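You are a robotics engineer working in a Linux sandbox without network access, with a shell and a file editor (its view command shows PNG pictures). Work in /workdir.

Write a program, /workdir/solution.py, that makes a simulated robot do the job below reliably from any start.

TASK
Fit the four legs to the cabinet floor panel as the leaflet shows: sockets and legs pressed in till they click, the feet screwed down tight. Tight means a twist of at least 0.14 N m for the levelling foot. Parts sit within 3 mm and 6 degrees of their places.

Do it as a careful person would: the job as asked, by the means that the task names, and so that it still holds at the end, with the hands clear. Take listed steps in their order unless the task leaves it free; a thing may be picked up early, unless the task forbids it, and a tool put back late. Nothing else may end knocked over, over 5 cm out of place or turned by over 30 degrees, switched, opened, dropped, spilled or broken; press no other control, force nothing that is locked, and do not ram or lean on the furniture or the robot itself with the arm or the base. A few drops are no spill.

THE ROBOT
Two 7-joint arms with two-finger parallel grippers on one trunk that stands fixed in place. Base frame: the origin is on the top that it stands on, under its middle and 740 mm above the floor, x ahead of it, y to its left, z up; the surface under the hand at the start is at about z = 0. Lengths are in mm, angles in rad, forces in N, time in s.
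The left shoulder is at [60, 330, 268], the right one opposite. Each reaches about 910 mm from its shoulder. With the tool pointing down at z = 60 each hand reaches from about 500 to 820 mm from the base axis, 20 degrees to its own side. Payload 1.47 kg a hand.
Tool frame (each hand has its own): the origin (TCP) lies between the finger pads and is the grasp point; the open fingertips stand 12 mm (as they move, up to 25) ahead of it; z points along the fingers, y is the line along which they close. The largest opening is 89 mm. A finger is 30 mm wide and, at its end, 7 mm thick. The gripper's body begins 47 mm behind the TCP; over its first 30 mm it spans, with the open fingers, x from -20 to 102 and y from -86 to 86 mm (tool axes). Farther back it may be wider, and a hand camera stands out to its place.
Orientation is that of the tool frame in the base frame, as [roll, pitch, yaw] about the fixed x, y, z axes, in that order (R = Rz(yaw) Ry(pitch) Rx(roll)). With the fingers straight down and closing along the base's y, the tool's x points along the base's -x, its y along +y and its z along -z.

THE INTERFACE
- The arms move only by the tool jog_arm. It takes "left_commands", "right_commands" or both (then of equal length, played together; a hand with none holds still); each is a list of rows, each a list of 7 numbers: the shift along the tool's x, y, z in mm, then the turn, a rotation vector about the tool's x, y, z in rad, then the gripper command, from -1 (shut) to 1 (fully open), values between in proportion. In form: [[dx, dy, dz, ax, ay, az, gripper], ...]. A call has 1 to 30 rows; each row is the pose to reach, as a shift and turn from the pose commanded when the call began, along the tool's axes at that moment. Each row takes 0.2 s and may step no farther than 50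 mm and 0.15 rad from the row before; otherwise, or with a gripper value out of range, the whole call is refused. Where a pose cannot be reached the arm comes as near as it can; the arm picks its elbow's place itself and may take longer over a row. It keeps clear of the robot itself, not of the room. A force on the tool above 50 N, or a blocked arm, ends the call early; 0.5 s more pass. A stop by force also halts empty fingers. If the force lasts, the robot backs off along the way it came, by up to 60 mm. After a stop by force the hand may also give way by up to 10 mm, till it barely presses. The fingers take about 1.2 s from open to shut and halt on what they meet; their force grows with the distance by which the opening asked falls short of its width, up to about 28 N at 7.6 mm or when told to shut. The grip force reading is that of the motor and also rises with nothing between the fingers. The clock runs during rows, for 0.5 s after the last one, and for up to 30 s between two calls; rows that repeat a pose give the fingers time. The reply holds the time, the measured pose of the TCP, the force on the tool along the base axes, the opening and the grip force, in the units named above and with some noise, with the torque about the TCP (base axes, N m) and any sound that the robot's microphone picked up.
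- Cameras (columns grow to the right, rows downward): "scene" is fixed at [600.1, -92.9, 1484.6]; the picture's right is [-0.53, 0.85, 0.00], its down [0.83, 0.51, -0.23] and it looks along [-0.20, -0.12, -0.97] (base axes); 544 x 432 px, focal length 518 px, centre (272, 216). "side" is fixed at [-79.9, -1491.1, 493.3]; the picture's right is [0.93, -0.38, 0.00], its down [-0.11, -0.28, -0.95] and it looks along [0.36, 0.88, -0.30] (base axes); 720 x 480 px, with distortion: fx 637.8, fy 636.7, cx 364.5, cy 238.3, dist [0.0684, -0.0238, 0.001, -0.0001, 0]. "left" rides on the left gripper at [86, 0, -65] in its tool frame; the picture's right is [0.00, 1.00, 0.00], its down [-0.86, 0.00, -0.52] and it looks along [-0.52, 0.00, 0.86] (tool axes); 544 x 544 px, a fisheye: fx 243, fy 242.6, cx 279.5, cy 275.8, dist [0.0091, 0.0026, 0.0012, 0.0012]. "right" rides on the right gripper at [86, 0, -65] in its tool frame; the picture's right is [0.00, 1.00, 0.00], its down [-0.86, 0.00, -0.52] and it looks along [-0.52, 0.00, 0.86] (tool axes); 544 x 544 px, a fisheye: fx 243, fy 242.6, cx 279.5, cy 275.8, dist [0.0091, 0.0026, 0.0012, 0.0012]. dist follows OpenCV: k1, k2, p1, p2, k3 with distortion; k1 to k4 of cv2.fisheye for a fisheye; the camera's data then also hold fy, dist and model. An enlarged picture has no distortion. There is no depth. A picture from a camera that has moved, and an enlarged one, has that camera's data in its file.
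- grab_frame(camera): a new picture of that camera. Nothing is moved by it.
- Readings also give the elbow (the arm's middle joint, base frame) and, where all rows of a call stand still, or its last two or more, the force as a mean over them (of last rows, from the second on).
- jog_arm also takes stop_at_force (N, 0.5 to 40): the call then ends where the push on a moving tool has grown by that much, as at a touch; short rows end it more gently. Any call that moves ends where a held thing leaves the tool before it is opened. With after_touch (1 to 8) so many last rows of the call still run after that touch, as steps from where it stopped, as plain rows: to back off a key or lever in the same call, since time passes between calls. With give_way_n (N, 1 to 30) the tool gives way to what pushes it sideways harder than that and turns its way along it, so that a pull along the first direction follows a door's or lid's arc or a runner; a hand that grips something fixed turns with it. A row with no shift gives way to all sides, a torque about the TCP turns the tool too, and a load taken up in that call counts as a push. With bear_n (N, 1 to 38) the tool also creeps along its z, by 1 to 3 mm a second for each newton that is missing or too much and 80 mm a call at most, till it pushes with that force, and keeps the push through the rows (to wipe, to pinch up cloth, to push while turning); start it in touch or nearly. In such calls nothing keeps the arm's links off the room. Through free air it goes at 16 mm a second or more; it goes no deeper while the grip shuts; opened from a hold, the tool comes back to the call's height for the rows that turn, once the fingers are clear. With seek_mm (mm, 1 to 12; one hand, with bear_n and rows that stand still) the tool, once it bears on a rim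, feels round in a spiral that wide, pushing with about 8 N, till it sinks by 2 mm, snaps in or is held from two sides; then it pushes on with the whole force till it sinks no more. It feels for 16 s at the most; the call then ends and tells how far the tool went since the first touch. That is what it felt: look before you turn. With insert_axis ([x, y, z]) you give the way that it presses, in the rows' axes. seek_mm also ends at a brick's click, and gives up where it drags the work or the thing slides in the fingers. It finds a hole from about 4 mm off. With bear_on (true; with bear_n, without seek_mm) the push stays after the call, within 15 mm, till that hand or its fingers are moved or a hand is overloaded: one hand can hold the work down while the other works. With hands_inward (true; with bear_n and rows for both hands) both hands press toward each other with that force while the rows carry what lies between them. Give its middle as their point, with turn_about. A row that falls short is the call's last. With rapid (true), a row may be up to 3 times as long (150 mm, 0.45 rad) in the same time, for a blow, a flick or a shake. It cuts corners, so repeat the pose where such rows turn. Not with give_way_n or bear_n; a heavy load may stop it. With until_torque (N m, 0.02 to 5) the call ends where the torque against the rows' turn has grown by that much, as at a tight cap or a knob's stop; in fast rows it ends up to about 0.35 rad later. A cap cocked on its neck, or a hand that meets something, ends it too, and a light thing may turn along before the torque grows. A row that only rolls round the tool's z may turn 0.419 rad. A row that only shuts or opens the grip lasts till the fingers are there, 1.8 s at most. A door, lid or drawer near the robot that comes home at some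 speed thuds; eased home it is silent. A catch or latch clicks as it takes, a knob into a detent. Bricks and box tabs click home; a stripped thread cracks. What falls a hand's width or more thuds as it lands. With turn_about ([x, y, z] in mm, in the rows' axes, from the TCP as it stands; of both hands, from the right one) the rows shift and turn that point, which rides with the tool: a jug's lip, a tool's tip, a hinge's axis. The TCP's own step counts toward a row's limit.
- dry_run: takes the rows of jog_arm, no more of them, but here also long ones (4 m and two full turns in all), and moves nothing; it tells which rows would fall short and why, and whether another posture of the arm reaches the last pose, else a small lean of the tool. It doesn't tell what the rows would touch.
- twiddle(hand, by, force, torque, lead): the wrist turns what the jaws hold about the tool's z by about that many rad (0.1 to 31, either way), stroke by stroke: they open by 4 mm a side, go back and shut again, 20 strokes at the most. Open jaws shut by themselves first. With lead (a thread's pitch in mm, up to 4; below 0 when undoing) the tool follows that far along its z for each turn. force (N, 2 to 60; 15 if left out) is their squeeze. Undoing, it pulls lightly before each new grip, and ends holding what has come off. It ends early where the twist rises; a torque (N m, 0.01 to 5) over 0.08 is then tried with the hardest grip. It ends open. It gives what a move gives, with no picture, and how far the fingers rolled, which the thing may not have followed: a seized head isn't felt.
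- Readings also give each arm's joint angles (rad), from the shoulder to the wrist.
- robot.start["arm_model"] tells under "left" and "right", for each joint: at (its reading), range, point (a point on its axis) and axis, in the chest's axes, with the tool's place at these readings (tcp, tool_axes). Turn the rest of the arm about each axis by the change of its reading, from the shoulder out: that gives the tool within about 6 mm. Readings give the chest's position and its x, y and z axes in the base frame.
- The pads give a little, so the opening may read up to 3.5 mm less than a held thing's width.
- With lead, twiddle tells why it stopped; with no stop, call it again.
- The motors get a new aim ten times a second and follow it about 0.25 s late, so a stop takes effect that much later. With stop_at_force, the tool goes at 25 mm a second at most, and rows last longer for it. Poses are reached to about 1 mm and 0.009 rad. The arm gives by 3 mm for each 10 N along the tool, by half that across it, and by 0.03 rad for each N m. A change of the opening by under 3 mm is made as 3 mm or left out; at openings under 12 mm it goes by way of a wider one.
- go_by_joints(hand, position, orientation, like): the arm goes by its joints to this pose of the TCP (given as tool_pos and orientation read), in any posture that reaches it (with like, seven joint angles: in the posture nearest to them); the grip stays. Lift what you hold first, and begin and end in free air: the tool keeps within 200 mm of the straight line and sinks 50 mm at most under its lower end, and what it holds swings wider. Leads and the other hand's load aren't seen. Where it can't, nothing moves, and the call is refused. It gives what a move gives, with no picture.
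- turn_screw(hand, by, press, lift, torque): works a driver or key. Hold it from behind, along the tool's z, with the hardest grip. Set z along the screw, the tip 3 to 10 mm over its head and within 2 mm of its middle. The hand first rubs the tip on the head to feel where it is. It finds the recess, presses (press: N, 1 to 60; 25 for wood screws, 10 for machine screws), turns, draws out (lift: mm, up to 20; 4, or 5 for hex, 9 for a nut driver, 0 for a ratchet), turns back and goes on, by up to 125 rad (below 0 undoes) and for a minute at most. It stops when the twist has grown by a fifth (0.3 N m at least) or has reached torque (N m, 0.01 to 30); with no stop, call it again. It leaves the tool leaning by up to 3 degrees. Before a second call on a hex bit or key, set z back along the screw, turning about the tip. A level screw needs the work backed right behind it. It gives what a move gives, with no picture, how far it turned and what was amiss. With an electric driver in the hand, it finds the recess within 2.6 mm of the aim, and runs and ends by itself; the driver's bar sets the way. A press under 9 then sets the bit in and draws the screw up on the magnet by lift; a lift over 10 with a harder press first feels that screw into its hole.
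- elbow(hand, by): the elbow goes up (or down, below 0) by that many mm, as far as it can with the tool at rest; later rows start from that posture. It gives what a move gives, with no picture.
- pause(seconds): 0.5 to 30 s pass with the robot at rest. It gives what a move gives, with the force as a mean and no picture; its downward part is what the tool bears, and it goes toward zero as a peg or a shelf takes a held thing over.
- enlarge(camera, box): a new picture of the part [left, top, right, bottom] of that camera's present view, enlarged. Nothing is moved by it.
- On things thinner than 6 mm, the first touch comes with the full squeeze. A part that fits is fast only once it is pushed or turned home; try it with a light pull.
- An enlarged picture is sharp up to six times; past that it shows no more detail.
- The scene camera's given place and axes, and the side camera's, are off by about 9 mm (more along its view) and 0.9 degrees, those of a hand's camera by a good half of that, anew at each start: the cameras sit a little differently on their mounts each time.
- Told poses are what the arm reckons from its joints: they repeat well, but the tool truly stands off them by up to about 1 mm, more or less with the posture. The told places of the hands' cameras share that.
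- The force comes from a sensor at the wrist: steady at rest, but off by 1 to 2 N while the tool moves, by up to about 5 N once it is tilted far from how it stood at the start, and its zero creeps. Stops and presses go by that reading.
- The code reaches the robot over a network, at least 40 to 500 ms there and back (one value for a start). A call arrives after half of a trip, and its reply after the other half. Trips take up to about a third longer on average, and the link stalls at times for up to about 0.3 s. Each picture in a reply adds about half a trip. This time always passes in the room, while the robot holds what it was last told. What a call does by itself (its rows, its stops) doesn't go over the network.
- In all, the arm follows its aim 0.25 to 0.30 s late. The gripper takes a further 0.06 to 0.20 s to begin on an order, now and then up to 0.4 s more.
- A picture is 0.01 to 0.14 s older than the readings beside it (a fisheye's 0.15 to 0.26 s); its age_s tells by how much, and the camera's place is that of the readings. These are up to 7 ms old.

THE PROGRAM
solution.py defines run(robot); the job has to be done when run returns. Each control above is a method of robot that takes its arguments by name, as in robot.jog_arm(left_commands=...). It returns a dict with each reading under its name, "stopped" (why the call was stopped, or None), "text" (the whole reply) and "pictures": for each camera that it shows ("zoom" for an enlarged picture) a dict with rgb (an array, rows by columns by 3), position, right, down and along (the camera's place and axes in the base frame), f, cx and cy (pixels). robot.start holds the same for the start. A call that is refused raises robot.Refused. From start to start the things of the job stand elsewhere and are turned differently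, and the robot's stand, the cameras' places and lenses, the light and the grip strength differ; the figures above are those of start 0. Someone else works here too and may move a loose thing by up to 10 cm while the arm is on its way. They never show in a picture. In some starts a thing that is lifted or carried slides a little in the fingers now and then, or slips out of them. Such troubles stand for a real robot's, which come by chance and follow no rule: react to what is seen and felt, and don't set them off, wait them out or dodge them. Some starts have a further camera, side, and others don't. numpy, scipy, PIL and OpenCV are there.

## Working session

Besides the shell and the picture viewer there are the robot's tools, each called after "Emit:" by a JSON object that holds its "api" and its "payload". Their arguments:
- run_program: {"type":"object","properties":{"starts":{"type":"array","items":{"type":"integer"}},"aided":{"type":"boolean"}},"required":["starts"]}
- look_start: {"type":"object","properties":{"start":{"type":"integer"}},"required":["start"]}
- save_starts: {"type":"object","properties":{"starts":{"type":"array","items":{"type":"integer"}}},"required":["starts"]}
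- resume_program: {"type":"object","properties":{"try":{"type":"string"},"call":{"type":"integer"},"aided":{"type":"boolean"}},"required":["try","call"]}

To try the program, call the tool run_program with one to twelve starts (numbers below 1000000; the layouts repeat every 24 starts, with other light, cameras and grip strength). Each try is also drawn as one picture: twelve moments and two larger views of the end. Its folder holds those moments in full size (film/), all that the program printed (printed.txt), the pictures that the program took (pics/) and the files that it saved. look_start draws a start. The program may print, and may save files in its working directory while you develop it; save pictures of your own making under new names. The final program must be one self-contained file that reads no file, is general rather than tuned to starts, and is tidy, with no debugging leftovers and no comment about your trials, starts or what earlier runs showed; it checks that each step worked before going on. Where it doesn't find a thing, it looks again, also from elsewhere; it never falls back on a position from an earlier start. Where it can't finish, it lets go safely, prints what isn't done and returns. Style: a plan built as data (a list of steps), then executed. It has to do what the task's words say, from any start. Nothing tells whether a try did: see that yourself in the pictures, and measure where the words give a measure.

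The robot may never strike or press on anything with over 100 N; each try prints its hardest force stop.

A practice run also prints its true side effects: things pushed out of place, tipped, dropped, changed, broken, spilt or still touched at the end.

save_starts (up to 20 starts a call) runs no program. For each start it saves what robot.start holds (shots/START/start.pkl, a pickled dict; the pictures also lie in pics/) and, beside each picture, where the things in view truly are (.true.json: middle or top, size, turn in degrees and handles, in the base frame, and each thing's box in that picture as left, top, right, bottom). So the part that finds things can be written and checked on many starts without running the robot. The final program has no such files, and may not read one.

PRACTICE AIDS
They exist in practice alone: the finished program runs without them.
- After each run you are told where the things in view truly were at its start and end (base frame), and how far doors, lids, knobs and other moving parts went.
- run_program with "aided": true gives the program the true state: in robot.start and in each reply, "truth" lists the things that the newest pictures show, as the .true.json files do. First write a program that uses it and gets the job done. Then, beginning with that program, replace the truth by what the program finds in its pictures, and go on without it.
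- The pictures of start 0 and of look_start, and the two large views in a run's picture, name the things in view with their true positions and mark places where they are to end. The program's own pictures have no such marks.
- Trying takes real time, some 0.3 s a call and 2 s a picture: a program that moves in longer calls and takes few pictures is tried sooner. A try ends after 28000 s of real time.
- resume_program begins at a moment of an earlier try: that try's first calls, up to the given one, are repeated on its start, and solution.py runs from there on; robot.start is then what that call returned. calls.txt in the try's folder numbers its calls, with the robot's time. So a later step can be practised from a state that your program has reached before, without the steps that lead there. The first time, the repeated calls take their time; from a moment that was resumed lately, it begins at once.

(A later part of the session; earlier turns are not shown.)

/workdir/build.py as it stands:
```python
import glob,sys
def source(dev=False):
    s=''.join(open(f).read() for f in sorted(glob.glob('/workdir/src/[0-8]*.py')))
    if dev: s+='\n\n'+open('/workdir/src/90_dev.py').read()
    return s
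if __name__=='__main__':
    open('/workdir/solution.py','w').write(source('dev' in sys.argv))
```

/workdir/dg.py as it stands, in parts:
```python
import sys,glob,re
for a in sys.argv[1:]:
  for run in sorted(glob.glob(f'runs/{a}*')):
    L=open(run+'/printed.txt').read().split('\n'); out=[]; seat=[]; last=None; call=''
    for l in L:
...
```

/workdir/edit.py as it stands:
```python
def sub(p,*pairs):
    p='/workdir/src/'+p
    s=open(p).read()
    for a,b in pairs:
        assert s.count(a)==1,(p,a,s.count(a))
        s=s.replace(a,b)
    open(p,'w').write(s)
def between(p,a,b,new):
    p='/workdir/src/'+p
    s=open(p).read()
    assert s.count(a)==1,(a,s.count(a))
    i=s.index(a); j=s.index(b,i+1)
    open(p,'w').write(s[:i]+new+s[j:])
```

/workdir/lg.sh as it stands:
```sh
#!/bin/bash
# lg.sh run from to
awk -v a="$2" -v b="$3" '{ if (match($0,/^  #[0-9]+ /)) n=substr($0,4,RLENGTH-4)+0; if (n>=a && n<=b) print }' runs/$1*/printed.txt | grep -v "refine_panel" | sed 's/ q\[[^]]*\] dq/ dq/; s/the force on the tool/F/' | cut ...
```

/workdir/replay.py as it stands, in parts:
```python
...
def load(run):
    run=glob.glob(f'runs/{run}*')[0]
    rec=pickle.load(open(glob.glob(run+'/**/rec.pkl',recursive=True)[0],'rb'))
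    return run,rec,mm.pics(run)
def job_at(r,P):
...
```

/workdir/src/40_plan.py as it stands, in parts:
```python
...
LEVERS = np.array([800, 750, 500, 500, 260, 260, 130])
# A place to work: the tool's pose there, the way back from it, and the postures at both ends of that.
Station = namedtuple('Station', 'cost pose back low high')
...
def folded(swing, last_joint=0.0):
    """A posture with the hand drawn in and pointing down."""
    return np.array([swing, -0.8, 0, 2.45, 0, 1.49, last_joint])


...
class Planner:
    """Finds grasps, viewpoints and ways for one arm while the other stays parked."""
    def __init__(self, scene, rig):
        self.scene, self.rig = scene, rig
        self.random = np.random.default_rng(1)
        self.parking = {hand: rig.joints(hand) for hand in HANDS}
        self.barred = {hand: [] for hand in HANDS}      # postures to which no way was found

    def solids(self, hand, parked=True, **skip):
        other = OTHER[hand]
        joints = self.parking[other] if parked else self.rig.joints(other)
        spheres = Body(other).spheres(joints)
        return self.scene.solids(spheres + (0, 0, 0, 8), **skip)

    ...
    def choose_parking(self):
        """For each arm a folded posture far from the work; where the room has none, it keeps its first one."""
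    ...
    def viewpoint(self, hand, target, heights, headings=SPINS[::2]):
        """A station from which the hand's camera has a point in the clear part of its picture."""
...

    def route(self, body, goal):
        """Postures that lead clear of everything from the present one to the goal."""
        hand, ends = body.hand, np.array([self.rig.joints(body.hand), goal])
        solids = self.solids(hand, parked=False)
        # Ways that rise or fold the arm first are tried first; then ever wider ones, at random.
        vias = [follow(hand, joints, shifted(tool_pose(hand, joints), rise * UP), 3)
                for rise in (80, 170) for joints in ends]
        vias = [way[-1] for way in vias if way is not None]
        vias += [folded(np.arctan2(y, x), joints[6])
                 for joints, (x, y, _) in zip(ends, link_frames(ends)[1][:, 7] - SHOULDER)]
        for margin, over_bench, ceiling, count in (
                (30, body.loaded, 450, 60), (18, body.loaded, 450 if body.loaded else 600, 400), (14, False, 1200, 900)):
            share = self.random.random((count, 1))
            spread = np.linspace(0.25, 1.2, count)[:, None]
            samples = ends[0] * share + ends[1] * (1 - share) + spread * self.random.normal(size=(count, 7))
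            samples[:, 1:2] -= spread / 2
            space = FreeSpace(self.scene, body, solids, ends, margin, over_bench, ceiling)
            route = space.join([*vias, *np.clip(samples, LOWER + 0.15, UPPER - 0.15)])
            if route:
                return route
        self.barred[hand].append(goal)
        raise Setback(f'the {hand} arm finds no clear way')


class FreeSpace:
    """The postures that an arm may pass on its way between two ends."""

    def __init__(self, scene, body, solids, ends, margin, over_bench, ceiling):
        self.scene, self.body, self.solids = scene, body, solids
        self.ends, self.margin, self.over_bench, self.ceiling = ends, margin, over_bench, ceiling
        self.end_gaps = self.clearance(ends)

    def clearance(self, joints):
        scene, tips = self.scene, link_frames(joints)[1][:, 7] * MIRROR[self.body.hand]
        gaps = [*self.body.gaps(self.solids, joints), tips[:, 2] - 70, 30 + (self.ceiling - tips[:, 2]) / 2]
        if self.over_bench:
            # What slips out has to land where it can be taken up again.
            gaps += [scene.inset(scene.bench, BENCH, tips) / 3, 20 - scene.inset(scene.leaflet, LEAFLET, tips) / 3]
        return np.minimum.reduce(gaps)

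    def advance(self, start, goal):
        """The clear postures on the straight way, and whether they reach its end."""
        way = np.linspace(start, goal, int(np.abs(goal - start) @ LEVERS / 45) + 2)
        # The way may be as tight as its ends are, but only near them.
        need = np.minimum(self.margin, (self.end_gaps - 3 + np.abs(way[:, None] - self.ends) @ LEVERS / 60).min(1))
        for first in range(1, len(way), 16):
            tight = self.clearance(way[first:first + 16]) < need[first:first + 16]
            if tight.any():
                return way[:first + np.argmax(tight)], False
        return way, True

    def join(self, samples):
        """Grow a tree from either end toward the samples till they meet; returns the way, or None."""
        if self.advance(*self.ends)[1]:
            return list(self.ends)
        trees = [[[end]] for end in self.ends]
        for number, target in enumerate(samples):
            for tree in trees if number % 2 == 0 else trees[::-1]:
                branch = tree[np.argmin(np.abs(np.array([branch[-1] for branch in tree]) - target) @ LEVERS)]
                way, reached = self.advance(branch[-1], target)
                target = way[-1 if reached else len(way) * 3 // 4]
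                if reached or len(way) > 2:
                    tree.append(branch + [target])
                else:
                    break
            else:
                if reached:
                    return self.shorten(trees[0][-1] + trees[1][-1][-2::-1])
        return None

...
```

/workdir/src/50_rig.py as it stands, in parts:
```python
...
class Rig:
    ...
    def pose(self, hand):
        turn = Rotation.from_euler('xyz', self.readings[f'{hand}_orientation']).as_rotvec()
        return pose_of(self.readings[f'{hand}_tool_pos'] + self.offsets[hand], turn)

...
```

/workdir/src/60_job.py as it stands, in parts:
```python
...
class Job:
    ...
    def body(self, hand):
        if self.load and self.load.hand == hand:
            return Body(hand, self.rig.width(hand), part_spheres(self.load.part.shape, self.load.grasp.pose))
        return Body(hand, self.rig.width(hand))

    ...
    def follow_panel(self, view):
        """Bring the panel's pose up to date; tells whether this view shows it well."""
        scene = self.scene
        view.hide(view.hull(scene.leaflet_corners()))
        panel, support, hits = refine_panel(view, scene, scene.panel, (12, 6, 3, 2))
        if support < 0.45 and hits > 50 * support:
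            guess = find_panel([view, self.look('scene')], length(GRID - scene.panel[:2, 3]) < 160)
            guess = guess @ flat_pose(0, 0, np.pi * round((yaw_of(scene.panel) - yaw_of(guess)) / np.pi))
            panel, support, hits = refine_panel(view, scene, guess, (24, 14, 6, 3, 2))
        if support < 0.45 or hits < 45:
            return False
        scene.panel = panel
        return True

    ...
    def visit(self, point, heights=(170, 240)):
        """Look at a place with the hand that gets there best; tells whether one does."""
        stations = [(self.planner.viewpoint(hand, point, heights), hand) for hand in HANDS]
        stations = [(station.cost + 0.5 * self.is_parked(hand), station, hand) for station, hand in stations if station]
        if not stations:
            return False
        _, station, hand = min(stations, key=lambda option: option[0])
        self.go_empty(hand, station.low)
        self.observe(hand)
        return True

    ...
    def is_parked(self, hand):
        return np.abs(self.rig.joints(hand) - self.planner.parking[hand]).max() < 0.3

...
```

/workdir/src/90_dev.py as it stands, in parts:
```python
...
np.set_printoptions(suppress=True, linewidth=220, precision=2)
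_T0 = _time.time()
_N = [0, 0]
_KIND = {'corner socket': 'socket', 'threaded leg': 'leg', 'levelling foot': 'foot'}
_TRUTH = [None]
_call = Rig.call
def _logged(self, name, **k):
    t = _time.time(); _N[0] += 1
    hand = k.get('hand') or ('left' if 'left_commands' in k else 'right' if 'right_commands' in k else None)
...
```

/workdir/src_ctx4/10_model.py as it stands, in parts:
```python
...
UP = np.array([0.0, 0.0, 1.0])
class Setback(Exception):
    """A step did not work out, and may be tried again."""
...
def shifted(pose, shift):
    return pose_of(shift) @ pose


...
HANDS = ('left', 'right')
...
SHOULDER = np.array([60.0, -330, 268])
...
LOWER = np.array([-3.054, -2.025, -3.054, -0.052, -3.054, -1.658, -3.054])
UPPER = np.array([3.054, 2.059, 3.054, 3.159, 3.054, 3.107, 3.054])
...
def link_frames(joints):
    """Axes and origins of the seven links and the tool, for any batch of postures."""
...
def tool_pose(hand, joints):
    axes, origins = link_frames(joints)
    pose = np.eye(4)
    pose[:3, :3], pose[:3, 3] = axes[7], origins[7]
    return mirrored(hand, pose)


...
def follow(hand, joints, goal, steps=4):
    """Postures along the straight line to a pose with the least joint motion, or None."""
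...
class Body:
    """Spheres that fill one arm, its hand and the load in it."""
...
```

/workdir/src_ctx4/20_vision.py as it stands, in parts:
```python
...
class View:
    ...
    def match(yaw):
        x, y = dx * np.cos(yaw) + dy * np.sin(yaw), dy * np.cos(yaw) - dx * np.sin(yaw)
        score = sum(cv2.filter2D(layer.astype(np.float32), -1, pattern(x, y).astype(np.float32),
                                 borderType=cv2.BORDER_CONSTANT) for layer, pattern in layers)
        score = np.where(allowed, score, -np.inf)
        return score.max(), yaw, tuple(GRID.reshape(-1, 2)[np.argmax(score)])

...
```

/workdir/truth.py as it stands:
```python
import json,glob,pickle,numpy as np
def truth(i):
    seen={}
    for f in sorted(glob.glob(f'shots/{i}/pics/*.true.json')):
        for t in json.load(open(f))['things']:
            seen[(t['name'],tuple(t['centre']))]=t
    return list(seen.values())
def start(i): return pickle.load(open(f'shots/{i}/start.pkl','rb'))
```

```bash
cd /workdir; grep -n "notice\|visit\|map_room\|calibrate (" runs/020_start22/printed.txt | cut -c1-260; ./lg.sh 020_start22 36 56 220 | grep go_
```

```text
2:    map_room (0.8s) bench(420.0,-20.0,179.0) panel(440.0,130.0,88.0) leaflet(430.0,-340.0,177.0)
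12:    map_room (0.8s) bench(400.0,-20.0,179.0) panel(440.0,120.0,88.0) leaflet(420.0,-340.0,177.0)
16:    map_room (0.8s) bench(400.0,-20.0,180.0) panel(440.0,120.0,88.0) leaflet(420.0,-340.0,177.0)
27:    calibrate (0.2s) 4 views mount [-2.33 -2.53  4.31] [-0.16  0.04  0.23] panel(438.5,122.9,87.6) sup 0.93 hits 1127
46:    calibrate (0.4s) 4 views mount [-3.02 -4.73 -0.97] [ 0.28 -0.22  0.07] panel(439.9,123.8,88.0) sup 0.82 hits 1008
49:    notice (1.3s) f0(234,-109)r381e1.8 f0(132,-17)r425e1.9 f0(664,41)r473e2.4 s0(645,174)r493e1.9 f0(741,-200)r550e3.5 s0(73,143)r482e2.4 l0(171,278,-176)r632e1.4 l0(627,-131,-126)r453e3.5 | loose ffffllss doubts 0
50:    notice (2.6s) f0(233,-109)r323e1.3 s0(73,143)r427e2.2 s0(645,175)r441e3.0 f0(131,-17)r362e1.4 f0(665,42)r523e3.1 l0(164,-171,-90)r471e1.2 l0(628,-132,-127)r409e3.8 | loose fffflllss doubts 1
51:    notice (2.4s) f0(234,-109)r353e2.0 f0(665,41)r435e2.8 f0(132,-17)r390e2.1 s0(646,174)r454e2.2 l0(165,-172,-90)r402e2.0 l0(172,278,-176)r491e0.9 l0(628,-132,-126)r426e3.9 | loose fffflllss doubts 1
52:    notice (1.8s) f0(234,-108)r295e2.3 f0(131,-16)r456e1.4 f0(665,41)r576e3.0 l0(165,-171,-90)r348e2.1 l0(626,-131,-125)r656e2.9 | loose fffflllss doubts 1
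53:    notice (3.1s) f0(662,39)r383e0.8 s0(645,172)r337e0.4 s0(71,147)r479e1.8 f0(737,-202)r568e1.4 f0(230,-107)r517e2.6 l0(170,280,-177)r744e2.3 f0(128,-15)r795e2.3 l0(623,-133,-126)r605e1.4 l0(883,-90,94)r701e1.3 | loose ffffllllss doubts 1
54:    notice (1.4s) s0(70,147)r500e1.9 f0(128,-15)r564e2.1 f0(196,-118)r942e37.4 s0(206,274)r950e34.3!! s2(637,168,-4)r728e8.6 | loose ffffllllss doubts 1
55:    notice (0.8s) f0(662,38)r404e1.3 s0(70,146)r484e1.0 s0(864,12)r551e1.4 s0(644,171)r417e1.3 l0(623,-133,-126)r420e0.9 l0(884,-93,-81)r920e2.7 l0(170,280,-177)r585e2.2 | loose ffffllllsss doubts 1
56:    notice (0.6s) s0(644,172)r340e0.8 f0(737,-203)r516e1.6 f0(231,-108)r865e1.6 l0(171,276,-171)r891e3.5 l0(623,-134,-126)r415e1.2 | loose ffffllllsss doubts 1
57:    notice (1.0s) f0(129,-14)r567e2.4 f0(661,40)r544e2.2 f0(230,-107)r584e3.2 s0(70,147)r536e2.1 s0(644,173)r491e1.4 s0(862,14)r674e3.3 l0(171,280,-176)r467e1.8 l0(160,-170,-91)r649e2.7 s3(-112,18,38)r1350e7.7 l0(622,-132,-126)r621e2.3 | loose ffffllllssss 
58:    notice (0.6s) f0(662,39)r472e0.9 s0(644,172)r435e0.6 f0(130,-14)r600e2.3 s0(71,147)r600e2.4 f0(231,-107)r590e2.4 l0(623,-133,-126)r551e1.1 l0(170,281,-177)r535e2.3 | loose ffffllllssss doubts 1
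59:    notice (1.0s) f0(662,38)r479e1.1 f0(130,-15)r522e1.2 s0(645,171)r470e0.8 s0(71,146)r541e0.8 s3(856,15,154)r726e9.6 l0(171,280,-177)r515e1.3 | loose ffffllllssss doubts 1
60:    notice (0.9s) f0(231,-107)r514e1.8 f0(662,38)r546e1.2 s0(645,171)r515e0.8 s0(864,11)r698e2.2 l0(171,280,-176)r454e1.2 f0(737,-204)r700e2.1 l0(623,-134,-126)r595e1.3 f1(125,-23)r1544e8.6 | loose ffffllllssss doubts 1
61:    notice (1.3s) f0(737,-202)r347e1.2 f0(661,36)r475e3.3 s0(860,11)r521e5.1 l0(624,-132,-126)r347e1.1 | loose ffffllllssss doubts 2
62:    notice (1.5s) s0(644,171)r459e1.1 f0(737,-204)r657e2.1 f0(662,38)r498e1.2 f0(231,-107)r612e2.0 s0(863,12)r654e1.9 l0(171,281,-177)r541e2.0 l0(623,-134,-126)r549e1.3 | loose ffffllllssss doubts 2
70:    notice (0.6s) s0(-120,14)r266e2.4 l0(160,-155,-93)r631e15.9 l0(166,279,-174)r729e5.6 f0(228,-106)r1143e5.0 l0(98,175,35)r677e40.3!! | loose ffffllllssss doubts 3
71:    visit (17.1s) [-112.   18.   24.] True
  #36 t54 go_ r [387.2  22.6 177.2] tilt16 w88.8 F[-0.7, -0.2, 0.2]  dq0.02 dp1.5
  #37 t58 go_ r [341.9  56.6 218.8] tilt20 w88.8 F[-1.1, 0.4, -0.7]  dq0.02 dp1.5
  #40 t62 go_ r [209.1  76.3 216.2] tilt11 w88.8 F[-0.5, 0.2, -0.1]  dq0.05 dp0.9
  #41 t63 go_ r [ 97.6  52.2 173.4] tilt13 w88.8 F[-0.5, -0.4, -0.1]  dq0.02 dp1.3
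  #42 t64 go_ r [ 65.2  14.3 168.1] tilt22 w88.8 F[-0.8, 0.1, -0.5]  dq0.00 dp1.1
  #43 t66 go_ r [148.2  37.9 180.8] tilt18 w88.8 F[-0.9, 0.0, 0.5]  dq0.01 dp1.1
  #44 t68 go_ r [296.    7.  188.6] tilt20 w88.8 F[-0.2, 0.6, -1.0]  dq0.02 dp1.5
  #47 t72 go_ r [342.2 -87.2 258.9] tilt20 w88.8 F[0.7, -0.2, 0.6]  dq0.07 dp1.2
  #50 t86 go_ r [ 223.9 -199.7  167.7] tilt41 w88.8 F[-2.4, 0.3, -0.1]  dq0.02 dp1.6
  #51 t88 go_ r [ 278.8 -214.2  239.1] tilt80 w88.8 F[-4.3, 1.5, -2.0]  dq0.02 dp1.2
  #52 t89 go_ r [ 248.1 -211.4  222.6] tilt99 w88.8 F[-3.0, 1.5, -1.5]  dq0.03 dp1.3
  #53 t91 go_ r [  -4.7 -153.7  167.5] tilt79 w88.8 F[-0.2, 0.8, 0.4]  dq0.01 dp0.9
  #54 t93 go_ r [-207.1  -36.6  169.4] tilt40 w88.8 F[0.4, 0.5, -0.4]  dq0.01 dp1.1
```

```bash
cd /workdir; export OMP_NUM_THREADS=1 OPENBLAS_NUM_THREADS=1; python3 - <<'E'
from edit import *
between('40_plan.py',"    def route(self, body, goal):","class FreeSpace",'''    def way(self, body, ends, solids, efforts, trail=()):
        """Postures that lead clear of everything from one end to the other, or None."""
        hand = body.hand
        # Ways that rise or fold the arm first are tried first; then ever wider ones, at random.
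        vias = [follow(hand, joints, shifted(tool_pose(hand, joints), rise * UP), 3)
                for rise in (80, 170) for joints in ends]
        vias = [way[-1] for way in vias if way is not None]
        vias += [folded(np.arctan2(y, x), joints[6])
                 for joints, (x, y, _) in zip(ends, link_frames(ends)[1][:, 7] - SHOULDER)]
        for effort in efforts:
            share = self.random.random((effort.samples, 1))
            spread = np.linspace(0.25, 1.2, effort.samples)[:, None]
            samples = ends[0] * share + ends[1] * (1 - share) + spread * self.random.normal(size=(effort.samples, 7))
            samples[:, 1:2] -= spread / 2
            space = FreeSpace(self.scene, body, solids, ends, effort)
            way = space.join([*vias, *np.clip(samples, LOWER + 0.15, UPPER - 0.15)], trail)
            if way:
                return way
        return None

    def is_handy(self, hand, goal):
        """Whether a roomy way leads from the parking posture to this one."""
        return bool(self.way(Body(hand), np.array([self.parking[hand], goal]), self.solids(hand), EFFORTS[:1]))

    def route(self, body, goal):
        """The way from the present posture to the goal; out of a tight place, it may go back the way it came."""
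        hand = body.hand
        way = self.way(body, np.array([self.rig.joints(hand), goal]), self.solids(hand, parked=False), EFFORTS,
                       self.trails[hand][:-13:-1])
        if not way:
            self.barred[hand].append(goal)
            raise Setback(f'the {hand} arm finds no clear way')
        self.trails[hand] += way
        return way


''')
sub('40_plan.py',
("""ends, margin, over_bench, ceiling):
        self.scene, self.body, self.solids = scene, body, solids
        self.ends, self.margin, self.over_bench, self.ceiling = ends, margin, over_bench, ceiling
""","""ends, effort):
        self.scene, self.body, self.solids, self.ends, self.effort = scene, body, solids, ends, effort
"""),
("30 + (self.ceiling - tips[:, 2]) / 2]\n        if self.over_bench:","30 + (self.effort.ceiling - tips[:, 2]) / 2]\n        if self.body.loaded and self.effort.over_bench:"),
("need = np.minimum(self.margin, (self.end_gaps - 3 + np.abs(way[:, None] - self.ends) @ LEVERS / 60).min(1))",
 "need = (self.end_gaps - 3 + np.abs(way[:, None] - self.ends) @ LEVERS / 60).min(1).clip(max=self.effort.margin)"),
("def join(self, samples):","def join(self, samples, trail):"),
("""        trees = [[[end]] for end in self.ends]
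""","""        trees = [[[end]] for end in self.ends]
        for posture in trail:
            if not self.advance(trees[0][-1][-1], posture)[1]:
                break
            trees[0].append(trees[0][-1] + [posture])
"""),
("""      # postures to which no way was found
""","""      # postures to which no way was found
        self.trails = {hand: [] for hand in HANDS}
"""),
("# A place to work:","""# A search for a way: the gap to keep, the tool's greatest height, whether loads stay over the bench, the tries.
Effort = namedtuple('Effort', 'margin ceiling over_bench samples')
EFFORTS = (Effort(28, 450, True, 60), Effort(18, 520, True, 400), Effort(14, 1200, False, 900),
           Effort(9, 1200, False, 900))
# A place to work:"""))
sub('60_job.py',
("""        stations = [(station.cost + 0.5 * self.is_parked(hand), station, hand) for station, hand in stations if station]
""","""        stations = [(station.cost + 0.5 * self.is_parked(hand) - 3 * self.planner.is_handy(hand, station.low), station, hand)
                    for station, hand in stations if station]
"""))
sub('90_dev.py',("_T0 = _time.time()\n","""_T0 = _time.time()
import builtins as _b
_LOG = open('log.txt', 'w')
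def print(*a):
    _b.print(*a, file=_LOG, flush=True)
    if not str(a[0]).startswith((' ', '==', 'Done')): _b.print(f'#{_N[0]}', *a)
"""))
s=open('dg.py').read().replace("open(run+'/printed.txt')","open(run+('/log.txt' if os.path.exists(run+'/log.txt') else '/printed.txt'))").replace("import sys,glob,re","import sys,glob,re,os")
open('dg.py','w').write(s)
open('lg.sh','w').write('''#!/bin/bash
f=$(ls runs/$1/log.txt runs/$1/printed.txt 2>/dev/null | head -1)
awk -v a="$2" -v b="$3" '{ if (match($0,/^  #[0-9]+ /)) n=substr($0,4,RLENGTH-4)+0; if (n>=a && n<=b) print }' $f | grep -v "${5:-refine_panel}" | sed 's/ q\\[[^]]*\\] dq/ dq/; s/the force on the tool/F/' | cut -c1-${4:-200}
''')
E
python3 build.py dev; ./lg.sh 020_start6 176 200 200 zzz; python3 - <<'E'
from replay import *
import time
run,rec,P=load('020_start22')
r=[x for x in rec if x['n']==13][0]
j,pic=job_at(r,P)
j.planner=Pl=Planner(j.scene,j.rig); Pl.choose_parking()
print(Pl.parking)
for h in HANDS:
    t=time.time(); s=Pl.viewpoint(h,np.array([-112,18,24.]),(170,240))
    if s: print(h,s.cost,s.pose[:3,3],s.pose[:3,2],s.low,Pl.is_handy(h,s.low),time.time()-t)
E
```

```text
  #176 t312 go_ l [ 262.  -154.7  130.1] tilt15 w88.8 F[-0.3, 0.2, -0.3]  dq0.04 dp1.8
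  #178 pic 33 left
    refine_panel (0.0s) (284.0,305.1,89.9) moved 2.1 sup 0.86 hits 227
    notice (0.4s) f0(290,9)r313e0.2 l0(268,-150,-166)r202e0.8 f0(141,4)r892e0.8 | loose fffflll doubts 3
  #179 t316 jog l [ 261.  -151.7   91.3] tilt15 w52.7 F[-0.3, 0.4, 0.2] 
  #180 t319 jog l [ 260.7 -152.4   31.7] tilt15 w52.7 F[-0.3, 0.0, 0.9] {'stop_at_force': 6.0}
  #181 t321 jog l [ 260.6 -152.2   31.4] tilt15 w32.3 F[-0.1, -0.2, 0.1] 
  #182 t322 jog l [ 261.  -152.7  131.9] tilt15 w32.3 F[-0.3, -0.1, -0.9] 
  #183 t325 go_ l [369.  -80.3 207.7] tilt20 w32.3 F[-0.4, -0.2, -0.4]  dq0.01 dp1.4
  #184 t327 go_ l [308.3  66.2 121.5] tilt47 w32.3 F[0.1, 0.4, -0.4]  dq0.00 dp1.9
  #185 t328 go_ l [211.7 134.8 163.9] tilt75 w32.3 F[-0.1, 0.2, 0.0]  dq0.02 dp1.4
  #187 pic 34 left
    refine_hold (0.0s) end [-54.21   0.    30.66] d [-1.38  0.46 -0.38] tilt 0.9 sup 0.43 hits 20
    refine_hold (0.0s) end [47.12  0.    3.16] d [-3.73 -0.13 -3.36] tilt 1.9 sup 0.14 hits 5
    refine_panel (0.0s) (284.7,304.2,90.1) moved 1.7 sup 0.98 hits 41
press in leg 2: the panel is not where it was
  #188 t332 go_ l [101.3 140.3 116.5] tilt55 w32.3 F[0.2, -0.3, -0.9]  dq0.03 dp1.2
  #189 t334 go_ l [235.  238.8 112.3] tilt40 w32.3 F[-0.1, -0.8, -1.1]  dq0.00 dp0.9
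  #190 t336 go_ l [ 100.7 -127.8  142.5] tilt23 w32.3 F[-0.5, 0.2, -0.3]  dq0.02 dp1.4
  #191 t337 go_ l [  14.  -155.8  131.2] tilt15 w32.3 F[-0.1, 0.0, 0.0]  dq0.01 dp1.5
  #192 t342 jog l [  15.4 -154.7   32.1] tilt15 w32.3 F[-0.4, 0.3, 0.7] {'stop_at_force': 5.0} STOP stopped in row 4 (left hand): touch
  #193 t343 jog l [  15.4 -154.8   32. ] tilt15 w48.1 F[-0.5, 0.1, 0.0] 
  #194 t345 jog l [  15.  -153.9  132.4] tilt15 w48.1 F[-0.4, 0.2, 0.1] 
    transfer (0.1s) left l0(471,114,-107)r175e2.2 angle -45 open 52.5 cost 1.2 hole [198.78 130.21] spot None
  #195 t348 go_ l [193.3 -49.7 112.6] tilt25 w48.1 F[-0.2, 0.3, 0.4]  dq0.03 dp1.1
  #196 t350 go_ l [338.7  -6.  105.9] tilt27 w48.1 F[-0.1, -0.3, -0.1]  dq0.08 dp1.1
  #197 t353 go_ l [466.7  99.  132.5] tilt45 w48.1 F[0.2, -0.4, -0.3]  dq0.02 dp1.3
  #198 t354 jog l [466.6  99.2 132.4] tilt45 w88.4 F[0.3, -0.4, -0.1] 
  #200 pic 35 left
    refine_panel (0.0s) (282.6,302.7,90.0) moved 3.1 sup 0.83 hits 368
    notice (0.4s) f0(311,590)r558e0.2 l0(173,680,61)r973e3.5 l0(471,114,-107)r241e2.2 | loose fffflll doubts 3
{'left': array([-0.8 , -0.8 ,  0.  ,  2.45,  0.  ,  1.49,  0.  ]), 'right': array([-0.42, -0.87,  0.78,  2.49,  0.93,  1.28, -1.33])}
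left 0.5470091407065518 [-221.13  207.01  240.  ] [ 0.32 -0.56 -0.76] [ 1.96 -0.74  1.04  2.45 -0.07  1.28 -1.36] False 0.17756104469299316
right 0.6204443943634411 [-207.07  -36.89  170.  ] [ 0.56  0.32 -0.76] [ 1.59  0.2   1.09  2.16 -0.73  1.43 -0.64] False 0.13149476051330566
```

```bash
cd /workdir; export OMP_NUM_THREADS=1 OPENBLAS_NUM_THREADS=1; python3 - <<'E'
from edit import *
sub('60_job.py',("        if support < 0.45 or hits < 45:\n","        if support < 0.45 or hits * support < 20:\n"))
E
python3 build.py dev; timeout 300 python3 t_plan.py 22 11 15 8
```

```text
22 [337, 351, 477] 14s 78 77/68 [-0.8, 0.6] sL-45(3.4) sR-15(1.6) sL45(2.3) sL0(1.0) lL-120*(3.0) lL-105*(3.4) lL-45(1.1) lR-60(1.6) lR-45(1.2) ROLL25 ROLL35 lR135*(3.8) lR-45(1.2) fL0(1.1) fL0(0.7) fR0(1.0) fL0(0.7)
11 [362, 405, 409] 6s 53 69/67 [-0.7, -0.5] sR0(1.3) sL0(1.1) sR15(1.5) sL-15(1.6) lR-45(1.2) lL-60(2.9) lL-60(1.6) lL-60(1.6) fR0(0.8) fL0(1.3) fL0(3.5) fR0(1.4)
15 [330, 341, 453] 7s 70 78/76 [0.0, -1.7] sL0(1.0) sL-45(2.3) sR0(1.4) sR0(1.0) lL-45(1.4) lR-60(1.7) lR-45(1.1) lR105*(2.5) lR-45(1.2) fL0(0.9) fR0(4.1) fR0(1.2) fR45*(2.0) fR0(0.7)
8 [356, 367, 411] 3s 58 61/54 [-1.5, -0.5] sL0(1.2) sL0(1.1) sL-15(1.6) sR0(1.3) lL-45(1.2) lL-60(1.6) lL-45(1.1) lL-45(3.0) fL0(0.7) fL0(0.7) fL0(3.0) fL0(3.3)
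```

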